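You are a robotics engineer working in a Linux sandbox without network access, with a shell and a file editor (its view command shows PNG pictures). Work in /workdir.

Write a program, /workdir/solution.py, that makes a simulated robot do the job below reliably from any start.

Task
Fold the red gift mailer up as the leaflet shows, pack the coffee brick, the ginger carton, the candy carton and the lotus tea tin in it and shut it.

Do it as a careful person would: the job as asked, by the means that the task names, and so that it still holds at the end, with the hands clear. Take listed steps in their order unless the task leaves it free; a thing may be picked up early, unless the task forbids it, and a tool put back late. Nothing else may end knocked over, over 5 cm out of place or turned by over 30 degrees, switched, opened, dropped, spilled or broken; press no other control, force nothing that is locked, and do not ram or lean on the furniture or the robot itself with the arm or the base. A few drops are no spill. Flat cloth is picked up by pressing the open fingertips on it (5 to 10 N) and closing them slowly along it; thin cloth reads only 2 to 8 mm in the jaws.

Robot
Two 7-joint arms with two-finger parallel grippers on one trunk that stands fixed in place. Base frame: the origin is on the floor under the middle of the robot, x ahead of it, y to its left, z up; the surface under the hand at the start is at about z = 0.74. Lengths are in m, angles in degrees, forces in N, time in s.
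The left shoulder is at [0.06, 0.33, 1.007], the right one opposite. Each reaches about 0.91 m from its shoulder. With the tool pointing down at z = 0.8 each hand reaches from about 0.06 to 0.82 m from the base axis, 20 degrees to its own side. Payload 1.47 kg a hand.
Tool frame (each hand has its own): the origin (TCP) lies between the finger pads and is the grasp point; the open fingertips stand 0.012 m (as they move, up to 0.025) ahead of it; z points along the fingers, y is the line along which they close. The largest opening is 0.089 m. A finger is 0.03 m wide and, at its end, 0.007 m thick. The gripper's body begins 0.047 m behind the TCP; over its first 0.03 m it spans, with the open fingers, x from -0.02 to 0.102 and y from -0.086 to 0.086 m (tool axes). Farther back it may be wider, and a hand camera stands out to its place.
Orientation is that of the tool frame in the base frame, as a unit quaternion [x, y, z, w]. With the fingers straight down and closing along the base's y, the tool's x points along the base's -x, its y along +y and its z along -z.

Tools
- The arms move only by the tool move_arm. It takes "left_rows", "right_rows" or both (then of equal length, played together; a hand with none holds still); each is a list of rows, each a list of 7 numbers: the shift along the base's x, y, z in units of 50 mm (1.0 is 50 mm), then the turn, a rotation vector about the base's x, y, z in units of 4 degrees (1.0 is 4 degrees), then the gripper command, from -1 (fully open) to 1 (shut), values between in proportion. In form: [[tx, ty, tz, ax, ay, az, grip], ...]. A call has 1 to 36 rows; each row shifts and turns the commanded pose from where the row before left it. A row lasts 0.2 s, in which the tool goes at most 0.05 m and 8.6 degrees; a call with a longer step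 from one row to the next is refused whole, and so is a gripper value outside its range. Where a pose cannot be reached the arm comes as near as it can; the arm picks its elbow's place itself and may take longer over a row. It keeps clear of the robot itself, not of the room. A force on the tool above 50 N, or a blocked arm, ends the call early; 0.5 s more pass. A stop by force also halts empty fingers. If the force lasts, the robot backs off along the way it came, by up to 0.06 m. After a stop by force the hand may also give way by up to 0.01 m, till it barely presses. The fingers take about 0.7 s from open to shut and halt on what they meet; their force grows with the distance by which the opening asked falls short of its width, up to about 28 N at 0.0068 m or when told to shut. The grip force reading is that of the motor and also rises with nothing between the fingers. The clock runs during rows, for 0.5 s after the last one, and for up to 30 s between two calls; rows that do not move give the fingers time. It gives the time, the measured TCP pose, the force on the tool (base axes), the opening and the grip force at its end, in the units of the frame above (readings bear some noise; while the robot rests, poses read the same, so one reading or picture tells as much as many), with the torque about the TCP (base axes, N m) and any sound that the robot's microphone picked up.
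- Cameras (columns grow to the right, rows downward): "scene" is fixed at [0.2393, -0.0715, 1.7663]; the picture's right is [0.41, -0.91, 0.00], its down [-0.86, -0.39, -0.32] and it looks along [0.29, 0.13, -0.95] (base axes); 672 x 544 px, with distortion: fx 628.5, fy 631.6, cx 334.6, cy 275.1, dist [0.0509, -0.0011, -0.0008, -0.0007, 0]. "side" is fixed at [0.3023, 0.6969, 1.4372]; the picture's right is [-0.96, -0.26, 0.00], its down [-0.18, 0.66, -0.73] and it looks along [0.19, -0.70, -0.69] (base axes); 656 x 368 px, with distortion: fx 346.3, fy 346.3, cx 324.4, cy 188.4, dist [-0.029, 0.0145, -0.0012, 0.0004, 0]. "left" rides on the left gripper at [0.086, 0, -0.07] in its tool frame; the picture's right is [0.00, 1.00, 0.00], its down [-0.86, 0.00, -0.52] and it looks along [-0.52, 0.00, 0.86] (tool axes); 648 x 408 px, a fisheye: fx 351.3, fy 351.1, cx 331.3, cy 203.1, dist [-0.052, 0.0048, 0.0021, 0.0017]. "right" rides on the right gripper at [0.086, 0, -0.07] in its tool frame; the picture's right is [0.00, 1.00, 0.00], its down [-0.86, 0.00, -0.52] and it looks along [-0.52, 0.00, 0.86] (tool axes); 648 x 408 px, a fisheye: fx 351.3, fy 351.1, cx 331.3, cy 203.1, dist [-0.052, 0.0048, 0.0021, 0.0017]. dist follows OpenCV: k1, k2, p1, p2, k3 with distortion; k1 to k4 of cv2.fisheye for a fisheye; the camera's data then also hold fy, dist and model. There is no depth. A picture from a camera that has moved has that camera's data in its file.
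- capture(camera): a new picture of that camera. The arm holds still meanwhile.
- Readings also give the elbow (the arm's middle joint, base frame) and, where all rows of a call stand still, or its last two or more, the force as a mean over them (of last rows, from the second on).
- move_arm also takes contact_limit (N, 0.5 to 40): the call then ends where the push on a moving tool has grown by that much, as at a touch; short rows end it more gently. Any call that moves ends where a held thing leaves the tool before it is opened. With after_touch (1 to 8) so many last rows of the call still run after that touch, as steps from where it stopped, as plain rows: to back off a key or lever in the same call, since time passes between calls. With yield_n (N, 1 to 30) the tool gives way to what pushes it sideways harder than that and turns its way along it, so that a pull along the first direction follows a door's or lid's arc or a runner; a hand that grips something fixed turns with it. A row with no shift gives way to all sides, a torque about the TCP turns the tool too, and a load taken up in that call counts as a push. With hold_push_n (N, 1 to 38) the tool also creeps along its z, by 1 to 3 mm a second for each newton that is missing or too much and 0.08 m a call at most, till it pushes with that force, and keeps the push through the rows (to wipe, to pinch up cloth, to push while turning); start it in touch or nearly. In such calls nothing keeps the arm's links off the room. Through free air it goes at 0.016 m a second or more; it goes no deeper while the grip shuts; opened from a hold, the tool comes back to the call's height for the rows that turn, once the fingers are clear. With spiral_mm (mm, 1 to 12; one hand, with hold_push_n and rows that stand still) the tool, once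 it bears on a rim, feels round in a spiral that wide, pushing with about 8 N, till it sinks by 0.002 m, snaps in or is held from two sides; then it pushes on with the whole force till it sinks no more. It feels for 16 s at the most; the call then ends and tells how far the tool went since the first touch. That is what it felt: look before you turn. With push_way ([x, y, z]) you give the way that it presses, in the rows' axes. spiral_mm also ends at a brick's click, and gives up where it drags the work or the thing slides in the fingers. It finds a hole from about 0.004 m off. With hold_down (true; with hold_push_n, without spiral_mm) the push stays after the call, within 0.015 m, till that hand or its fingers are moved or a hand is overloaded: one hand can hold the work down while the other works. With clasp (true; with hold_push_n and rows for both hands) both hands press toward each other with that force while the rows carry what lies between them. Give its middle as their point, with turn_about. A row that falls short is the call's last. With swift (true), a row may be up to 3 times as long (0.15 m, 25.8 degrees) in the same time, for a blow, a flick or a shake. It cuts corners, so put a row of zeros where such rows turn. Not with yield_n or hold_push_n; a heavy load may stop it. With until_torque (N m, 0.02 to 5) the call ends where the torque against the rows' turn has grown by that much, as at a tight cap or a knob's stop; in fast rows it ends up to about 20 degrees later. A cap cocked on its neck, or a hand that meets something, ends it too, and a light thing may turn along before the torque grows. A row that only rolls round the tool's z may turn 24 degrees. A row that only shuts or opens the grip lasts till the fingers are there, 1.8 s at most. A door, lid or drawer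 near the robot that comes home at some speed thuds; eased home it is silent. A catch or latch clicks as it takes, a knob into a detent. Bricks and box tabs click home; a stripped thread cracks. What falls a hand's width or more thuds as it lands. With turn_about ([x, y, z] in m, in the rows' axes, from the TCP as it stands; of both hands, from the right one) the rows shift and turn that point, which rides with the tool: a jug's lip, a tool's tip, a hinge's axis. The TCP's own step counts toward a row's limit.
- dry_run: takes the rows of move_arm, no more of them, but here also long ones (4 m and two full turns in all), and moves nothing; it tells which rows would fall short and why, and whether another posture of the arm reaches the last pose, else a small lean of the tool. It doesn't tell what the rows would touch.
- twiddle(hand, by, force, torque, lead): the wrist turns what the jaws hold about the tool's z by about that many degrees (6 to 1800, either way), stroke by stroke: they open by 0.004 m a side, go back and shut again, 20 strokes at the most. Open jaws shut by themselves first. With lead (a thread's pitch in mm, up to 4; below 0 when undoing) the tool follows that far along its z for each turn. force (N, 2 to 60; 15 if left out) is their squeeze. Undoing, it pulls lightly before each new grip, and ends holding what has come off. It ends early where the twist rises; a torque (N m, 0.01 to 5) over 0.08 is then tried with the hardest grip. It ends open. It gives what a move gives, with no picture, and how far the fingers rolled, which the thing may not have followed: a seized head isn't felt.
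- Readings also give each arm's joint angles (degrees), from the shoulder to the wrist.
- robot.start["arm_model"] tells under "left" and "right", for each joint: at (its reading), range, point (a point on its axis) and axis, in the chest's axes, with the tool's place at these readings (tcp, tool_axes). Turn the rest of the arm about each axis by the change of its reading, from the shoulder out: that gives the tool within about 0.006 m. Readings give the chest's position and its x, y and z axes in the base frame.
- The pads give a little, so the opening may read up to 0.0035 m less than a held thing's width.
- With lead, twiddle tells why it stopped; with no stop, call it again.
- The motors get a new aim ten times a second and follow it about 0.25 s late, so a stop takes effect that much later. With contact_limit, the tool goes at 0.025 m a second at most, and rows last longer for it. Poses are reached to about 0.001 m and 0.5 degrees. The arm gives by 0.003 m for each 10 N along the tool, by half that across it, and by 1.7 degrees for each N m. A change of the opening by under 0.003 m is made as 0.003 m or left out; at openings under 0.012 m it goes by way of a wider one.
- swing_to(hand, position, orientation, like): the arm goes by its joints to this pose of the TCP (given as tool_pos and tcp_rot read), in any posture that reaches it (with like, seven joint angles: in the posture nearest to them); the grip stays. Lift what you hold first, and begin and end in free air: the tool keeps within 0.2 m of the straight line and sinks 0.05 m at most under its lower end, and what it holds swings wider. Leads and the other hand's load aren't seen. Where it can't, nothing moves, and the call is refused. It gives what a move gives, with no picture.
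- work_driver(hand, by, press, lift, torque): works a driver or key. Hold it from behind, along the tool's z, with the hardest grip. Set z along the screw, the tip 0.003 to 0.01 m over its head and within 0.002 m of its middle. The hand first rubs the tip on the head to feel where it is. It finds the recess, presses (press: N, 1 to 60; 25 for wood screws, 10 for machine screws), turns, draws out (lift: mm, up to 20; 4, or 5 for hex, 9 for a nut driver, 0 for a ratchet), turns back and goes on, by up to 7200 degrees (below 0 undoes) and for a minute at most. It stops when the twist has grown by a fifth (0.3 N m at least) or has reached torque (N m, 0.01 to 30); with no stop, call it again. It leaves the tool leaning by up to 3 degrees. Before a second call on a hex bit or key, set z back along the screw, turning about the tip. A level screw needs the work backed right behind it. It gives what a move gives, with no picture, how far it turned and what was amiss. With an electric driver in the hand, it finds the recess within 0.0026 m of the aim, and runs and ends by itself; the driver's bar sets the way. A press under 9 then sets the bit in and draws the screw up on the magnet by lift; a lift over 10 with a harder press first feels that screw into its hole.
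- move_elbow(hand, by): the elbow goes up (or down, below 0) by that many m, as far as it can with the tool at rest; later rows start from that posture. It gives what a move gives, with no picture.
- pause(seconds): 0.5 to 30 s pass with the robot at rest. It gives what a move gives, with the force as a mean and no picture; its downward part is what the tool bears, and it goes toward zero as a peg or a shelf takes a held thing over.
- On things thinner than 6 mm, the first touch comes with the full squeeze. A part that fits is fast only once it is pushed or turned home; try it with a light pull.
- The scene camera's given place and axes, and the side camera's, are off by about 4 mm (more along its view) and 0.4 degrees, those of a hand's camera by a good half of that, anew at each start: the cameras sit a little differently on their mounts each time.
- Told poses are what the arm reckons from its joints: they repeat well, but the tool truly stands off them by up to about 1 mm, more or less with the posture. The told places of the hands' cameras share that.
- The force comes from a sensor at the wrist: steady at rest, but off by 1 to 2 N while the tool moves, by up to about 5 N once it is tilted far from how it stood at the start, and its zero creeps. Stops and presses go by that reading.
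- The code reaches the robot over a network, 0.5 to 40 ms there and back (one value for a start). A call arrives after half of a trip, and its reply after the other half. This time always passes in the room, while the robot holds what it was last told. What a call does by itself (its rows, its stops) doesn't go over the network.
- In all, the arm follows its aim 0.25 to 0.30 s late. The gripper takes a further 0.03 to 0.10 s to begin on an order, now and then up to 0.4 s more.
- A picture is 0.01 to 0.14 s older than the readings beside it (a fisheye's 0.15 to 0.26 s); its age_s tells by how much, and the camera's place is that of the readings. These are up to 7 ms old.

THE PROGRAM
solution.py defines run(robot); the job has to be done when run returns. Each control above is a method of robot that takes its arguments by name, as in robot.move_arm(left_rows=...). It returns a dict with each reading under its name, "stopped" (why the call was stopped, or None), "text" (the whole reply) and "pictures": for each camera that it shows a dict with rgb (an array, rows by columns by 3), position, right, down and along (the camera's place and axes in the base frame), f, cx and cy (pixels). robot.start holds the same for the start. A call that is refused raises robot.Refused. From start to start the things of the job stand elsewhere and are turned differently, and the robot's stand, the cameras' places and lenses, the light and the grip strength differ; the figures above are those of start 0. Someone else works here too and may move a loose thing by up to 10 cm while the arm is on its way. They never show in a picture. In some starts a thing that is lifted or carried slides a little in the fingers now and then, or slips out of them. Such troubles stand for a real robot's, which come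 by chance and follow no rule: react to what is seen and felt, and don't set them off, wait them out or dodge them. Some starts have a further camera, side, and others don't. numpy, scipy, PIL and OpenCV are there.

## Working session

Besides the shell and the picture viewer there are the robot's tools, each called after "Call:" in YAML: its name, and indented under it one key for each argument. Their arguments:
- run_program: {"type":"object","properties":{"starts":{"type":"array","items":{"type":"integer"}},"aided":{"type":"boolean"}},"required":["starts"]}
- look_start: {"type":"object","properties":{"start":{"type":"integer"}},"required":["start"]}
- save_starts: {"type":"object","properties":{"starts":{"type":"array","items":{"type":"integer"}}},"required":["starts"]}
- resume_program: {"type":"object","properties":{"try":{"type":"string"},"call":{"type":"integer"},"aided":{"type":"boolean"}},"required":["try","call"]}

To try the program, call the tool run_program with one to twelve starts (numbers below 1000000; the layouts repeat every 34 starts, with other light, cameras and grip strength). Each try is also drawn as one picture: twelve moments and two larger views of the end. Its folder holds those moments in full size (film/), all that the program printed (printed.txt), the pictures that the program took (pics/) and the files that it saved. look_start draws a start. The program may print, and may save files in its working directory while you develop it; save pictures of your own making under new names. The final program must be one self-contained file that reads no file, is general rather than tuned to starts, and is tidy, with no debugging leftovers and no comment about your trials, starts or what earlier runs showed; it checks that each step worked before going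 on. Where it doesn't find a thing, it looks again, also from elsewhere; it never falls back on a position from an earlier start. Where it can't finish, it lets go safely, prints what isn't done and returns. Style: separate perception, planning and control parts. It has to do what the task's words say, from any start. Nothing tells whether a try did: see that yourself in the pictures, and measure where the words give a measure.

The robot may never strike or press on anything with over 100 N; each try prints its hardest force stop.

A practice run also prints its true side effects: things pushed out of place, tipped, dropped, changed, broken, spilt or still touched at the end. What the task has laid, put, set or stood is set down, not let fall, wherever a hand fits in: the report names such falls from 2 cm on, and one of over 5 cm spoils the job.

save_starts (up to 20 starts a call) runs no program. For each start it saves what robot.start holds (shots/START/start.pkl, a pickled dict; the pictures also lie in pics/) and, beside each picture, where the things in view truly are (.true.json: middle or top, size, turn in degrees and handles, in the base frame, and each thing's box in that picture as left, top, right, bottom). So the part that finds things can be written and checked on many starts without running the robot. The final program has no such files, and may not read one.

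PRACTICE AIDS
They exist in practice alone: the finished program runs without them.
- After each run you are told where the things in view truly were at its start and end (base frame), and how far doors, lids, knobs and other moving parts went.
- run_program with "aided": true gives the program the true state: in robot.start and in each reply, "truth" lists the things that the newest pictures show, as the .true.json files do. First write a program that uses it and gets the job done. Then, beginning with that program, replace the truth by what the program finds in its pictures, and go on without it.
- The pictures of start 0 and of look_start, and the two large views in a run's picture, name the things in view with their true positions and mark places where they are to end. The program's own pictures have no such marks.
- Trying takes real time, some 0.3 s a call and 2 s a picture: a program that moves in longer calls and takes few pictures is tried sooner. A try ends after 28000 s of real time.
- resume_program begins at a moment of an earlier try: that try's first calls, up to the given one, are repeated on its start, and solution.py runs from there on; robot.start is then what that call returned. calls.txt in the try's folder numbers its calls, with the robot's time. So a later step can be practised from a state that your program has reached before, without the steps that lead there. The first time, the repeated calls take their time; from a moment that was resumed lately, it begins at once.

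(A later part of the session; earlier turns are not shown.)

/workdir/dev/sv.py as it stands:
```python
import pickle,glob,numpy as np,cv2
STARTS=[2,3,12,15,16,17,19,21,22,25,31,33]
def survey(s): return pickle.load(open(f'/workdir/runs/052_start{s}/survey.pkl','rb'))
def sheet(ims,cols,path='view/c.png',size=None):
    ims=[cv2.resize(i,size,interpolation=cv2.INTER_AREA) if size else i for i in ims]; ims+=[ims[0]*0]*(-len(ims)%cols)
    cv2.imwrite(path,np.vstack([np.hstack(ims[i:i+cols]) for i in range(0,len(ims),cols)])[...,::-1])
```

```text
truly, parts that move: red gift mailer right lid wing turns from 90 (shut) to 0 (open) degrees: 0 at the start, 0 to 2.6 on the way, 1.4 at the end; red gift mailer left lid wing turns from 90 (shut) to 0 (open) degrees: 0 at the start, 0 to 0.3 on the way, 0.1 at the end; red gift mailer right back ear turns from 90 (shut) to 0 (open) degrees: 0 at the start, -4.6 to 152.8 on the way, 89.5 at the end; red gift mailer left back ear turns from 90 (shut) to 0 (open) degrees: 0 at the start, -1 to 153.6 on the way, 89.5 at the end; red gift mailer lid turns from 90 (shut) to 0 (open) degrees: -0 at the start, -27.4 to 18.4 on the way, -8.3 at the end; red gift mailer tuck flap turns from 90 (shut) to 0 (open) degrees: -0 at the start, -0 to 110.1 on the way, 110 at the end; red gift mailer right inner wall turns from 90 (shut) to 0 (open) degrees: 0 at the start, 0 to 109.9 on the way, 86.6 at the end; red gift mailer right wall top turns from 90 (shut) to 0 (open) degrees: 0 at the start, 0 to 96.7 on the way, 92.7 at the end
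ine, as far along as the tool got
set down at [ 0.1  0.3 -0.7] [ 0.  -0.4  0.8]
[put ginger carton] t 456.6 ([0.49, 0.0, 0.741], -90.0, 0) F=89 B=89 L=-8 Ro=90 Rt=93 Ri=87 Lt=91 rf=90
     l F[ 0.2 -0.5  0.1] w75.7 163 -56 -102 102 -70 71 -99 | r F[ 0.3  0.2 -1. ] w46.0 95 -83 -59 136 -50 87 -122
   see lotus tea tin [ 582.5 -350.3   -0. ] err [ 0.5 -0.3  0. ] n 26 0.70 like 0.61
[gripped lotus tea tin] t 468.2 ([0.49, 0.0, 0.741], -90.0, 0) Ro=90 Rt=93 Ri=87 Lo=90 Lt=91 Li=88 rf=90 lf=90
     l F[-0.8 -0.  -0.3] w75.7 92 -79 -59 137 -47 84 -124 | r F[ 0.1  0.5 -0.4] w49.7 116 -65 -102 116 -83 72 -69
[gate lotus tea tin] t 471.2 ([0.49, 0.0, 0.741], -90.0, 0) Ro=90 Rt=93 Ri=87 Lo=90 Lt=91 Li=88 rf=90 lf=90
     l F[-1.1 -0.9 -0.4] w75.7 92 -79 -59 137 -47 84 -124 | r F[ 0.4  0.2 -1.1] w49.7 93 -67 -84 148 -84 68 -116
   see mailer [490.4  -0.3 -89.8] err [ 0.4 -0.3  0.2] L=-7(?) n 352 0.88
[over lotus tea tin] t 475.3 ([0.49, 0.0, 0.741], -90.0, 0) F=89 B=89 L=-8 Rt=93 Ri=87 Lo=90 Lt=91 Li=88 lf=90
     l F[-1.1 -0.3 -0.4] w75.7 92 -79 -59 137 -47 84 -124 | r F[ 0.3  0.3 -1.1] w49.7 165 -64 -104 102 -79 71 -96
   >> 477.8 stopped in row 9 (right hand): the force on the tool changed by as much as was asked; the commanded pose now lies on the row's line, as far along as the tool got
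set down at [ 0.2 -0.  -0.1] [ 0.3  0.2 -0.3]
[put lotus tea tin] t 481.3 ([0.49, 0.001, 0.741], -90.0, 0) F=89 B=89 L=-8 Rt=93 Lo=90 Lt=91 Li=88 lf=90
     l F[-0.9 -0.4 -0.4] w75.7 92 -79 -59 137 -47 84 -124 | r F[ 0.   0.2 -0.7] w56.4 164 -60 -98 101 -74 75 -98
   see mailer [491.    0.1 -89.8] err [ 1.  -0.9  0.2] L=-7(?) T=2(0) lw=3(0) rw=2(1) n 373 0.81
[tuck pinched] t 498.6 ([0.492, 0.001, 0.741], -90.0, 0) B=90 L=-8 Lo=90 Lt=91 Li=88 lf=90 lb=90
     l F[-1.2 -0.4 -1.4] w2.9 122 -71 -96 111 -37 55 -52 | r F[ 0.3  0.2 -1.6] w2.9 133 -65 -92 102 -32 58 -46
   >> 502.4 the right forearm leant on something, up to 63 N / hardest press of base, trunk or arm so far: 53 N / stops so far: 1 / stopped in row 14 (right hand): the arm was blocked (forearm on something outside); the commanded pose is now the measured one
TROUBLE a move was stopped: stopped in row 14 (right hand): the arm was blocked (forearm on something outside); the commanded pose is now the measured one
[trouble] t 502.4 ([0.495, -0.002, 0.743], -89.0, 1) L=-8 T=110 Rt=93 Lo=90 Lt=91 Li=88 rb=90 lb=90
     l F[-1.2  0.2 -1.2] w2.9 122 -71 -96 111 -38 55 -52 | r F[-0.2 -1.2 -2. ] w3.1 164 -63 -143 136 -37 -90 -132

start 21: the program ran to its end; ended at 536 s after 432 calls; force stops 0; side effects: none; picture: runs/054_start21/film.png
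truly, at the start (base frame, m): red gift mailer middle [0.407, -0.114, 0.741], turned -84.0 degrees; coffee brick middle [0.576, 0.189, 0.753], turned -169.0 degrees; red gift mailer inside top [0.411, -0.114, 0.743], turned -84.0 degrees; ginger carton middle [0.682, 0.158, 0.752], turned -165.0 degrees; candy carton middle [0.494, -0.417, 0.751], turned 68.0 degrees; lotus tea tin middle [0.721, -0.353, 0.753], turned -41.0 degrees; red gift mailer right outer wall middle [0.42, -0.247, 0.741], turned to -0.0 degrees (shut 90.0, open 0.0); red gift mailer right wall top middle [0.424, -0.279, 0.741], turned to 0.0 degrees (shut 90.0, open 0.0); red gift mailer right front ear middle [0.331, -0.249, 0.741], turned to -0.0 degrees (shut 90.0, open 0.0); red gift mailer right inner wall middle [0.427, -0.311, 0.741], turned to 0.0 degrees (shut 90.0, open 0.0); red gift mailer right back ear middle [0.508, -0.231, 0.741], turned to 0.0 degrees (shut 90.0, open 0.0); red gift mailer front wall middle [0.317, -0.123, 0.741], turned to 0.0 degrees (shut 90.0, open 0.0); red gift mailer back wall middle [0.496, -0.105, 0.741], turned to -0.0 degrees (shut 90.0, open 0.0); red gift mailer right lid wing middle [0.597, -0.209, 0.741], turned to 0.0 degrees (shut 90.0, open 0.0); red gift mailer lid middle [0.584, -0.096, 0.741], turned to -0.0 degrees (shut 90.0, open 0.0); red gift mailer left front ear middle [0.306, 0.003, 0.741], turned to -0.0 degrees (shut 90.0, open 0.0)
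truly, at the end (base frame, m): red gift mailer left wall top middle [0.491, 0.101, 0.8], turned to 92.7 degrees (shut 90.0, open 0.0); red gift mailer right wall top middle [0.486, -0.099, 0.8], turned to 90.6 degrees (shut 90.0, open 0.0); red gift mailer left lid wing middle [0.49, 0.093, 0.778], turned to 88.9 degrees (shut 90.0, open 0.0); red gift mailer left outer wall middle [0.491, 0.104, 0.771], turned to 89.5 degrees (shut 90.0, open 0.0); red gift mailer right lid wing middle [0.486, -0.091, 0.778], turned to 88.9 degrees (shut 90.0, open 0.0); red gift mailer right outer wall middle [0.486, -0.103, 0.771], turned to 89.5 degrees (shut 90.0, open 0.0); red gift mailer left inner wall middle [0.491, 0.097, 0.771], turned to 86.6 degrees (shut 90.0, open 0.0); red gift mailer right inner wall middle [0.486, -0.095, 0.771], turned to 88.7 degrees (shut 90.0, open 0.0); red gift mailer lid middle [0.489, 0.001, 0.8], turned to 89.5 degrees (shut 90.0, open 0.0); red gift mailer tuck flap middle [0.431, 0.002, 0.773], turned to 90.1 degrees (shut 90.0, open 0.0); red gift mailer front wall middle [0.428, 0.002, 0.771], turned to 89.4 degrees (shut 90.0, open 0.0); red gift mailer back wall middle [0.549, 0.0, 0.771], turned to 91.0 degrees (shut 90.0, open 0.0)
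truly, parts that move: red gift mailer right outer wall turns from 90 (shut) to 0 (open) degrees: -0 at the start, -0 to 90.5 on the way, 89.5 at the end; red gift mailer right wall top turns from 90 (shut) to 0 (open) degrees: 0 at the start, 0 to 98.1 on the way, 90.6 at the end; red gift mailer right front ear turns from 90 (shut) to 0 (open) degrees: -0 at the start, -29.2 to 159 on the way, 89.5 at the end; red gift mailer right inner wall turns from 90 (shut) to 0 (open) degrees: 0 at the start, 0 to 109.9 on the way, 88.7 at the end; red gift mailer right back ear turns from 90 (shut) to 0 (open) degrees: 0 at the start, -4.8 to 152.7 on the way, 89.5 at the end; red gift mailer front wall turns from 90 (shut) to 0 (open) degrees: 0 at the start, 0 to 139.4 on the way, 89.4 at the end; red gift mailer back wall turns from 90 (shut) to 0 (open) degrees: -0 at the start, -0.7 to 108.8 on the way, 91 at the end; red gift mailer right lid wing turns from 90 (shut) to 0 (open) degrees: 0 at the start, -0.5 to 92.3 on the way, 88.9 at the end
Li=87 rf=90 lf=90 rw=92 lw=92
     l F[-1.5  1.5  5.1] w3.2 169 -40 -122 152 -141 103 154 | r F[-0.5 -0.4 -0.1] w3.2 171 -38 -123 152 -139 101 155
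[presser on] t 507.8 ([0.49, 0.0, 0.741], -91.0, 0) B=91 L=42 T=64 Lo=90 Lt=93 Li=87 lf=90 lb=90 rw=87 lw=92
     l F[-3.2  2.2  3.9] w2.8 170 -40 -122 153 -142 103 154 | r F[ 4.6 -0.8  6. ] w50.4 159 -67 -98 90 -59 82 66
[lid half] t 514.7 ([0.489, 0.0, 0.741], -91.0, 0) F=90 B=91 L=53 T=58 Rt=91 Lt=93 rb=90 lb=90 rw=88 lw=88
     l F[-1.3  1.7 -0.2] w0.0 125 -6 -71 141 -70 38 20 | r F[ 1.8 -0.9  5.2] w50.4 159 -67 -98 93 -60 80 67
[tuck pushed] t 517.3 ([0.489, 0.0, 0.741], -91.0, 0) F=90 B=91 L=54 T=115 Rt=91 Lt=93 rb=90 lb=90 rw=88 lw=88
     l F[-5.7  2.   1.1] w0.0 113 15 -68 139 -58 16 13 | r F[ 2.  -0.2  3.8] w50.0 159 -67 -98 93 -60 80 67
[tuck in] t 519.1 ([0.49, 0.001, 0.741], -91.0, 0) F=90 B=91 L=69 T=104 Rt=91 Ri=89 Lt=93 rb=90 rw=88 lw=88
     l F[-6.3  2.3 -2.6] w0.0 113 20 -66 140 -58 12 17 | r F[ 2.7 -4.9 13.5] w51.9 157 -67 -99 97 -62 77 70
   >> 521.0 stopped in row 2 (right hand): the held thing left the tool; the commanded pose is now the measured one
[guide off] t 522.7 ([0.489, 0.001, 0.741], -91.0, 0) F=90 B=91 L=78 T=99 Rt=91 Ri=89 Lt=93 rb=90 rw=89 lw=89
     l F[-1.2  1.7 -0.3] w0.0 91 -49 -52 160 -85 59 5 | r F[ 0.5 -0.6  3.8] w50.4 157 -67 -99 98 -62 77 70
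[pressed] t 524.3 ([0.489, 0.001, 0.741], -91.0, 0) F=90 B=91 L=85 T=94 Rt=91 Ri=89 Lt=93 rb=90 rw=89 lw=89
     l F[-1.1  1.5 -0.1] w0.0 91 -49 -52 160 -85 59 6 | r F[-2.5 -4.1 11.5] w51.2 157 -67 -100 98 -63 76 70
   miss right 525.6 [ 0.1 -0.1  2.7] F 1.0 ["right joints allow a turn about the tool's z of: [120.0, -250.0]"]
[pressed front] t 531.4 ([0.489, 0.001, 0.741], -91.0, 0) F=89 B=91 L=90 T=90 Rt=91 Ri=89 Lt=93 rf=90 rw=89 lw=89
     l F[-1.2  1.5 -0.2] w0.0 91 -49 -52 160 -85 59 6 | r F[-0.1 -1.8  4.8] w50.4 153 -65 -98 109 -63 73 76
   miss right 532.5 [-0.7 -0.   2.7] F 0.9 ["right joints allow a turn about the tool's z of: [130.0, -250.0]"]
[shut] t 532.5 ([0.489, 0.001, 0.741], -91.0, 0) F=89 B=91 L=90 T=90 Rt=91 Ri=89 Lt=93 rf=90 rw=89 lw=89
     l F[-1.3  1.3  0. ] w0.0 91 -49 -52 160 -85 59 6 | r F[ 0.6 -0.6  0.3] w50.0 152 -62 -91 106 -58 79 74
   see mailer [488.    0.1 -91.3] err [-1.  -0.9 -0.3] L=89(90) n 358 0.81
[end] t 535.7 None F=89 B=91 L=90 T=90 Ro=90 Rt=91 Ri=89 Lo=90 Lt=93 Li=87 rw=89 lw=89
     l F[ 0.5 -0.1  1.2] w0.0 95 -81 -68 124 -40 75 -48 | r F[ 0.7 -0.6  0.2] w50.0 103 -98 -60 122 -54 89 -37

start 30: the program ran to its end; ended at 471 s after 381 calls; force stops 0; side effects: tet box flap is still touched; tet box left dust is still touched; picture: runs/054_start30/film.png
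truly, at the start (base frame, m): red gift mailer middle [0.453, 0.03, 0.741], turned -85.0 degrees; coffee brick middle [0.485, 0.332, 0.753], turned 109.0 degrees; red gift mailer inside top [0.457, 0.03, 0.743], turned -85.0 degrees; ginger carton middle [0.606, 0.28, 0.752], turned -112.0 degrees; candy carton middle [0.518, -0.255, 0.751], turned 124.0 degrees; lotus tea tin middle [0.696, -0.305, 0.753], turned 53.0 degrees; red gift mailer right wall top middle [0.468, -0.135, 0.742], turned to -0.0 degrees (shut 90.0, open 0.0); red gift mailer right outer wall middle [0.465, -0.102, 0.742], turned to -0.0 degrees (shut 90.0, open 0.0); red gift mailer right inner wall middle [0.472, -0.167, 0.742], turned to -0.0 degrees (shut 90.0, open 0.0); red gift mailer right front ear middle [0.376, -0.105, 0.742], turned to -0.0 degrees (shut 90.0, open 0.0); red gift mailer right back ear middle [0.553, -0.088, 0.741], turned to 0.0 degrees (shut 90.0, open 0.0); red gift mailer front wall middle [0.363, 0.022, 0.742], turned to 0.0 degrees (shut 90.0, open 0.0); red gift mailer back wall middle [0.542, 0.039, 0.741], turned to 0.0 degrees (shut 90.0, open 0.0); red gift mailer right lid wing middle [0.642, -0.066, 0.742], turned to 0.0 degrees (shut 90.0, open 0.0); red gift mailer left wall top middle [0.437, 0.195, 0.742], turned to -0.0 degrees (shut 90.0, open 0.0); red gift mailer left inner wall middle [0.434, 0.227, 0.742], turned to -0.0 degrees (shut 90.0, open 0.0)
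truly, at the end (base frame, m): red gift mailer middle [0.491, 0.003, 0.742], turned -91.0 degrees; coffee brick middle [0.465, 0.038, 0.756], turned 89.0 degrees; red gift mailer inside top [0.495, 0.003, 0.743], turned -91.0 degrees; ginger carton middle [0.521, -0.036, 0.755], turned -91.0 degrees; candy carton middle [0.473, -0.043, 0.755], turned 89.0 degrees; lotus tea tin middle [0.523, 0.05, 0.756], turned 113.0 degrees; red gift mailer left lid wing middle [0.561, 0.116, 0.86], turned to -0.0 degrees (shut 90.0, open 0.0); red gift mailer tuck flap middle [0.542, 0.002, 0.912], turned to 109.7 degrees (shut 90.0, open 0.0); red gift mailer right lid wing middle [0.557, -0.112, 0.861], turned to 1.4 degrees (shut 90.0, open 0.0); red gift mailer lid middle [0.559, 0.002, 0.859], turned to -8.0 degrees (shut 90.0, open 0.0); red gift mailer left wall top middle [0.492, 0.103, 0.8], turned to 92.8 degrees (shut 90.0, open 0.0); red gift mailer right wall top middle [0.49, -0.097, 0.801], turned to 92.3 degrees (shut 90.0, open 0.0); red gift mailer left outer wall middle [0.492, 0.106, 0.771], turned to 89.5 degrees (shut 90.0, open 0.0); red gift mailer left inner wall middle [0.492, 0.099, 0.771], turned to 86.5 degrees (shut 90.0, open 0.0); red gift mailer right back ear middle [0.523, -0.098, 0.77], turned to 89.5 degrees (shut 90.0, open 0.0); red gift mailer right inner wall middle [0.49, -0.094, 0.772], turned to 87.0 degrees (shut 90.0, open 0.0)
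truly, parts that move: red gift mailer right wall top turns from 90 (shut) to 0 (open) degrees: -0 at the start, -0 to 99 on the way, 92.3 at the end; red gift mailer right outer wall turns from 90 (shut) to 0 (open) degrees: -0 at the start, -0 to 90.5 on the way, 89.5 at the end; red gift mailer right inner wall turns from 90 (shut) to 0 (open) degrees: -0 at the start, -0 to 110.4 on the way, 87 at the end; red gift mailer right front ear turns from 90 (shut) to 0 (open) degrees: -0 at the start, -26.9 to 157.1 on the way, 89.5 at the end; red gift mailer right back ear turns from 90 (shut) to 0 (open) degrees: 0 at the start, -4.3 to 152.5 on the way, 89.5 at the end; red gift mailer front wall turns from 90 (shut) to 0 (open) degrees: 0 at the start, 0 to 139.2 on the way, 89.3 at the end; red gift mailer back wall turns from 90 (shut) to 0 (open) degrees: 0 at the start, -0.9 to 106.2 on the way, 89.5 at the end; red gift mailer right lid wing turns from 90 (shut) to 0 (open) degrees: 0 at the start, 0 to 2.1 on the way, 1.4 at the end
   >> 422.1 stopped in row 10 (left hand): the force on the tool changed by as much as was asked; the commanded pose now lies on the row's line, as far along as the tool got
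set down at [-0.6 -0.  -1.2] [ 0.6 -0.1  0.1]
[put ginger carton] t 425.2 ([0.487, 0.003, 0.741], -91.0, 0) F=89 B=89 L=-8 Ro=90 Rt=92 Ri=87 Lt=93 rf=90
     l F[ 0.2  0.  -0.6] w76.4 161 -64 -95 103 -77 78 -98 | r F[0.  0.1 0.2] w45.6 94 -83 -58 138 -50 86 -120
   see lotus tea tin [ 696.9 -304.    -0. ] err [0.9 1.  0. ] n 37 0.97 like 0.75
[gripped lotus tea tin] t 437.0 ([0.487, 0.003, 0.741], -91.0, 0) Ro=90 Rt=92 Ri=87 Lo=90 Lt=93 Li=86 lf=90
     l F[-0.  -0.  -0.1] w76.4 97 -86 -58 135 -52 91 -121 | r F[0.  0.3 0.6] w49.6 141 -70 -110 86 -79 75 -77
[gate lotus tea tin] t 440.6 ([0.487, 0.003, 0.741], -91.0, 0) Ro=90 Rt=92 Ri=87 Lo=90 Lt=93 Li=86 rf=90 lf=90
     l F[-0.1 -0.1 -0.4] w76.4 97 -86 -58 135 -52 91 -121 | r F[0.2 0.2 0.2] w49.6 93 -64 -84 149 -82 66 -114
   see mailer [488.8   2.9 -91.1] err [ 1.8 -0.1 -0.1] L=-7(?) n 335 0.91
[over lotus tea tin] t 444.7 ([0.487, 0.003, 0.741], -91.0, 0) F=89 B=89 L=-8 Rt=92 Ri=87 Lo=90 Lt=93 Li=86 lf=90
     l F[0.3 0.  0.1] w76.4 97 -86 -58 135 -52 91 -121 | r F[0.  0.3 0.1] w49.6 166 -63 -106 102 -78 69 -94
   >> 447.1 stopped in row 9 (right hand): the force on the tool changed by as much as was asked; the commanded pose now lies on the row's line, as far along as the tool got
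set down at [-0.6  0.2 -0.1] [0.3 0.5 0.9]
[put lotus tea tin] t 450.4 ([0.487, 0.004, 0.741], -91.0, 0) F=89 B=89 L=-8 Rt=92 Lo=90 Lt=93 Li=86 lf=90
     l F[ 0.  -0.1  0. ] w76.4 97 -86 -58 135 -52 91 -121 | r F[0.1 0.2 0.6] w56.4 165 -58 -100 100 -72 74 -97
   see mailer [488.4   4.6 -90.9] err [1.4 0.6 0.1] L=-7(?) T=1(-0) lw=3(0) rw=2(1) n 359 0.89
[tuck pinched] t 467.1 ([0.489, 0.004, 0.741], -91.0, 0) B=90 L=-8 Lo=90 Lt=93 Li=86 lf=90 lb=90
     l F[-0.2  0.1  3. ] w2.8 122 -72 -95 110 -38 57 -53 | r F[0.  0.4 0.6] w2.8 132 -65 -92 103 -32 56 -45
   >> 470.9 the right forearm leant on something, up to 47 N / stops so far: 1 / stopped in row 14 (right hand): the arm was blocked; the commanded pose is now the measured one
TROUBLE a move was stopped: stopped in row 14 (right hand): the arm was blocked; the commanded pose is now the measured one
[trouble] t 470.9 ([0.491, 0.003, 0.742], -91.0, 0) L=-8 T=110 Rt=92 Lo=90 Lt=93 Li=86 rb=90 lb=90
     l F[ 0.  -0.6  1.2] w2.8 122 -72 -95 110 -38 57 -52 | r F[1.5 1.1 0.1] w3.2 167 -63 -143 136 -34 -91 -132
```

View /workdir/runs/054_start21/film.png

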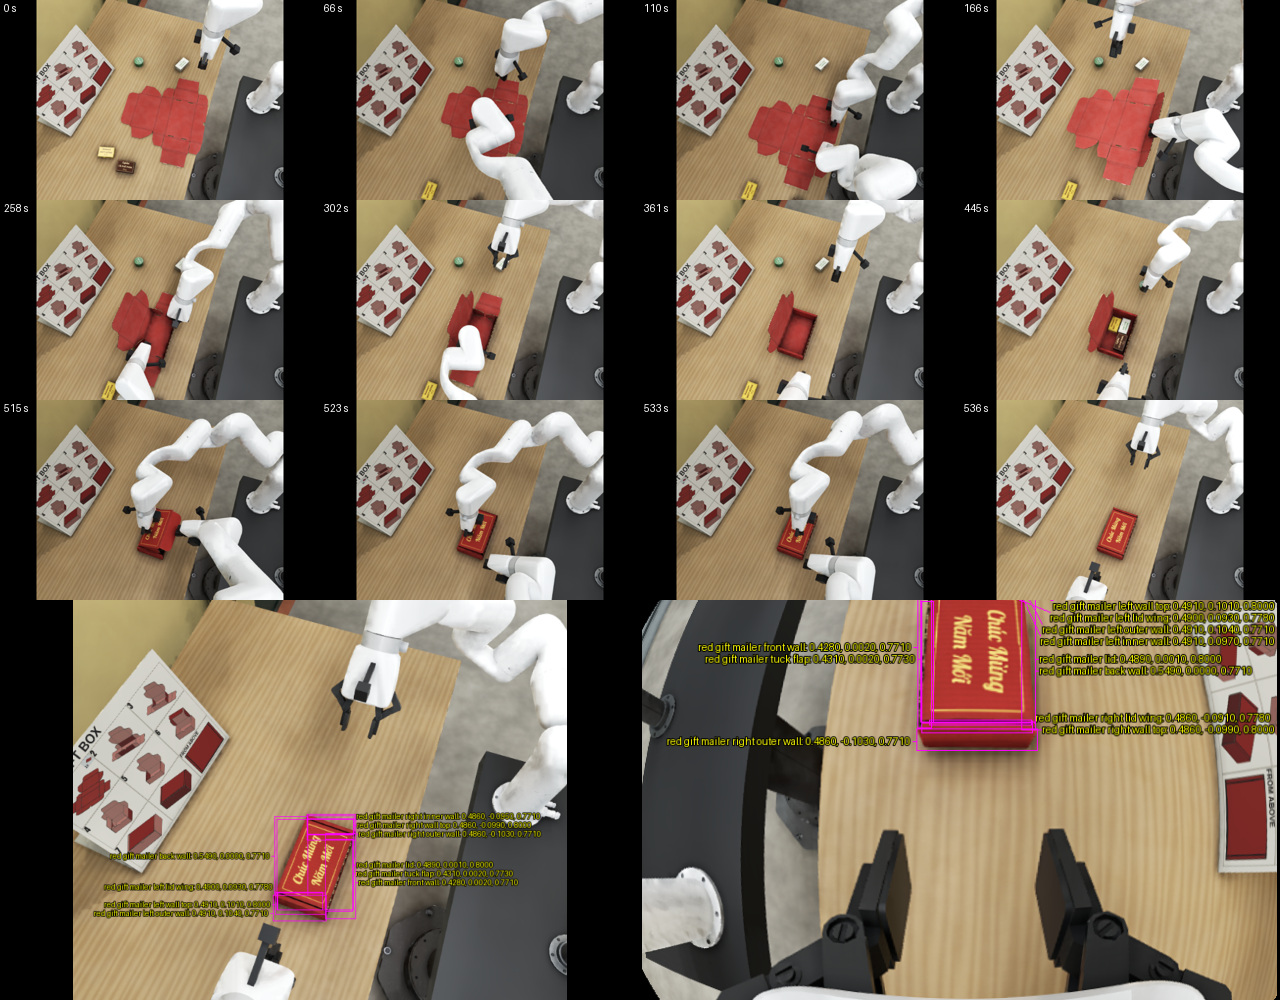

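```bash
cd /workdir && cat dev/log.py dev/kin.py dev/arm.py dev/mock.py; J=1 python dev/log.py 54 21 | grep -v " miss" | cut -c1-230
```

```text
import sys,re,glob
# log.py run start [from-regex] [to-regex] ; env J=1 shows joints
import os
f=glob.glob(f'runs/{sys.argv[1]}_start{sys.argv[2]}/printed.txt')[0]; L=open(f).read().split('\n')
on=len(sys.argv)<4; out=[]
for l in L:
    if not on and re.search(sys.argv[3],l): on=True
    if not on: continue
    if l.startswith('     l F'):
        if not os.environ.get('J'): l=re.sub(r'( -?\d+){7}( \||$)',' ',l)
        out[-1]+=' ::'+re.sub(r' +',' ',l)
    elif 'the force on the tool changed by' in l: pass
    else:
        l=re.sub(r'\["(left|right) joints allow.*','',l); l=re.sub(r'\(\[(.*?), (.*?), (.*?)\], (.*?), (.*?)\)',lambda m:'(%.0f %.0f %.0f %s/%s)'%(float(m[1])*1e3,float(m[2])*1e3,float(m[3])*1e3-741,m[4],m[5]),l); out.append(re.sub(r' +',' ',l)[:200])
    if len(sys.argv)>4 and re.search(sys.argv[4],l): break
print('\n'.join(out))
"""Kinematic stand-in: integrates rows, logs hand poses."""
import sys,glob; sys.path.insert(0,'/workdir/dev')
import numpy as np
exec(''.join(open(f).read() for f in sorted(glob.glob('/workdir/src/[a-z]*.py'))))
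def note(*a,**k): LOG.append(a[0])
LOG=[]
class Fake:
    def __init__(s):
        s.P={h:tool((420,y,1050),-Z,-X) for h,y in(('left',250),('right',-250))}; s.w={h:88.8 for h in s.P}; s.n=0; s.t=0; s.start=s.read()
    def read(s):
        r={'stopped':None,'time':s.t,'text':''}
        for h,p in s.P.items(): r.update({h+'_tool_pos':p[:3,3]/1e3,h+'_tcp_rot':Rotation.from_matrix(p[:3,:3]).as_quat(),h+'_grip_width':s.w[h]/1e3,h+'_wrist_force':[0,0,0]})
        return r
    def move_arm(s,**k):
        hs=[h for h in s.P if h+'_rows' in k]
        for i in range(len(k[hs[0]+'_rows'])):
            for h in hs:
                r=np.array(k[h+'_rows'][i]); s.P[h]=s.P[h].copy(); s.P[h][:3,3]+=r[:3]*50; s.P[h][:3,:3]=Rotation.from_rotvec(np.radians(r[3:6]*4)).as_matrix()@s.P[h][:3,:3]; s.w[h]=(1-r[6])*44.4
            LOG.append({h:(s.P[h],s.w[h]) for h in s.P}); s.t+=.2
        s.t+=.5; return s.read()
    def pause(s,seconds): s.t+=seconds+.5; return s.read()
    def swing_to(s,hand,position,orientation,like):
        p=shift(*np.multiply(position,1e3)); p[:3,:3]=Rotation.from_quat(orientation).as_matrix(); s.P[hand]=p; s.t+=3; return s.read()
def hull(w):
    t=finger_reach(w); B=[(-15,15,w/2,w/2+7,t-37,t),(-8,8,w/2,w/2+13,t-40,t-9),(-14,14,w/2,w/2+17,t-53,t-38),(-14,14,0,w/2+32,t-67,t-52),(-7,7,0,np.interp(w,[0,44.5,89],[53,73,87]),-72,-40),(-23,29,0,52,-60,-47),(-37,37,0,45,-150,-100),(-55,-30,0,20,-122,-82),(70,103,0,16,-97,-63),(-45,45,0,45,-300,-150)]
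    return np.array([(x,s*y,z) for x0,x1,y0,y1,z0,z1 in B for x in(x0,x1) for y in(y0,y1) for z in(z0,z1) for s in(-1,1)])
import numpy as np,pickle
from scipy.spatial.transform import Rotation as Rot
S=pickle.load(open('/workdir/shots/0/start.pkl','rb'))['arm_model']
def rod(a,t):
    K=np.array([[0,-a[2],a[1]],[a[2],0,-a[0]],[-a[1],a[0],0]]); return np.eye(3)+np.sin(t)*K+(1-np.cos(t))*K@K
class Arm:
    def __init__(s,h):
        A=S[h]; s.h=h; s.at=np.array(A['at']); s.q=s.at.copy(); s.rg=np.array(A['range']); s.pt=np.array(A['point'])+[0,0,1.007]; s.ax=np.array(A['axis']); s.ax/=np.linalg.norm(s.ax,axis=1)[:,None]
        s.tcp=np.array(A['tcp'])+[0,0,1.007]; s.R0=Rot.from_matrix(np.array(A['tool_axes']).T).as_matrix(); s.reset()
    def reset(s): s.mn=s.q.copy(); s.mx=s.q.copy(); s.err=0; s.low=9
    def fk(s,q):
        R=np.eye(3); t=np.zeros(3); P=[];A=[]
        for i in range(7):
            p=R@s.pt[i]+t; a=R@s.ax[i]; P.append(p); A.append(a); Q=rod(a,np.radians(q[i]-s.at[i])); R=Q@R; t=Q@(t-p)+p
        return R@s.tcp+t,R@s.R0,np.array(P),np.array(A)
    def track(s,p,R,n=5):
        for k in range(n):
            t,Q,P,A=s.fk(s.q); e=np.r_[p-t,0.2*Rot.from_matrix(R@Q.T).as_rotvec()]; J=np.r_[np.cross(A,t-P).T,0.2*A.T]
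            u=(s.q-s.rg.mean(1))/(np.ptp(s.rg,axis=1)/2); g=-u**5*0.6; g[2]-=np.radians(s.q[2])*0.05; g[4]-=np.radians(s.q[4])*0.02
            Ji=J.T@np.linalg.inv(J@J.T+1e-5*np.eye(6)); dq=Ji@e+np.clip((np.eye(7)-Ji@J)@g,-.02,.02)*(k<3)
            s.q=np.clip(s.q+np.degrees(np.clip(dq,-.3,.3)),*s.rg.T)
        t,Q,P,A=s.fk(s.q); s.err=max(s.err,np.linalg.norm(np.r_[p-t,0.2*Rot.from_matrix(R@Q.T).as_rotvec()])); s.mn=np.minimum(s.mn,s.q); s.mx=np.maximum(s.mx,s.q); s.low=min(s.low,P[3:,2].min()-0.74); s.P=P
    def report(s):
        r=s.h[0].upper()+' '+' '.join(f'{a:.0f}..{b:.0f}' if b-a>1 else f'{a:.0f}' for a,b in zip(s.mn,s.mx))+(f' SHORT {s.err*1e3:.0f}' if s.err>.002 else '')+(f' low {s.low*1e3:.0f}' if s.low<.12 else ''); s.reset(); return r
import sys; sys.path.insert(0,'dev')
import sv
from kin import *
import kin
G=kin.__dict__
s=int(sys.argv[1]); S=sv.survey(s)
G['report']=lambda *a:None; G['LAST']={}
class F(Fake):
    class Refused(Exception): pass
    def read(s):
        r=Fake.read(s)
        for h in s.P:
            if s.w[h]>25: r[h+'_grip_width']+=0.005
        return r
rb=F(); arms=Arms(rb); eyes=Eyes(rb,arms)
views=[View(o['cam'],o['pic'],finger_hulls(o['hands'][LEFT if o['cam']=='left' else RIGHT],88.8) if o['cam']!='scene' else ()) for o in S]
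eyes.read_table(views)
eyes.look=lambda *a,**k:[]
eyes.read_table=lambda v:None
def fm(v,loose=(),expected=None): eyes.mailer=Mailer(eyes.mailer.box,{**eyes.mailer.angles,**(expected or {})}); return eyes.mailer
eyes.find_mailer=fm; eyes.find_goods=lambda *a,**k:True; eyes.find_slope=lambda *a:-17
G['lift_ear']=lambda *a:None
lay_blank(arms,eyes); print(rb.t); fold_tray(arms,eyes); print(rb.t); eyes.mailer.box=TRAY
for name in SLOTS: pack(arms,eyes,name)
print(rb.t); shut_mailer(arms,eyes); print(rb.t)Traceback (most recent call last):
  File "/workdir/dev/log.py", line 4, in <module>
    f=glob.glob(f'runs/{sys.argv[1]}_start{sys.argv[2]}/printed.txt')[0]; L=open(f).read().split('\n')
      ~~~~~~~~~~~~~~~~~~~~~~~~~~~~~~~~~~~~~~~~~~~~~~~~~~~~~~~~~~~~~~~^^^
IndexError: list index out of range
```

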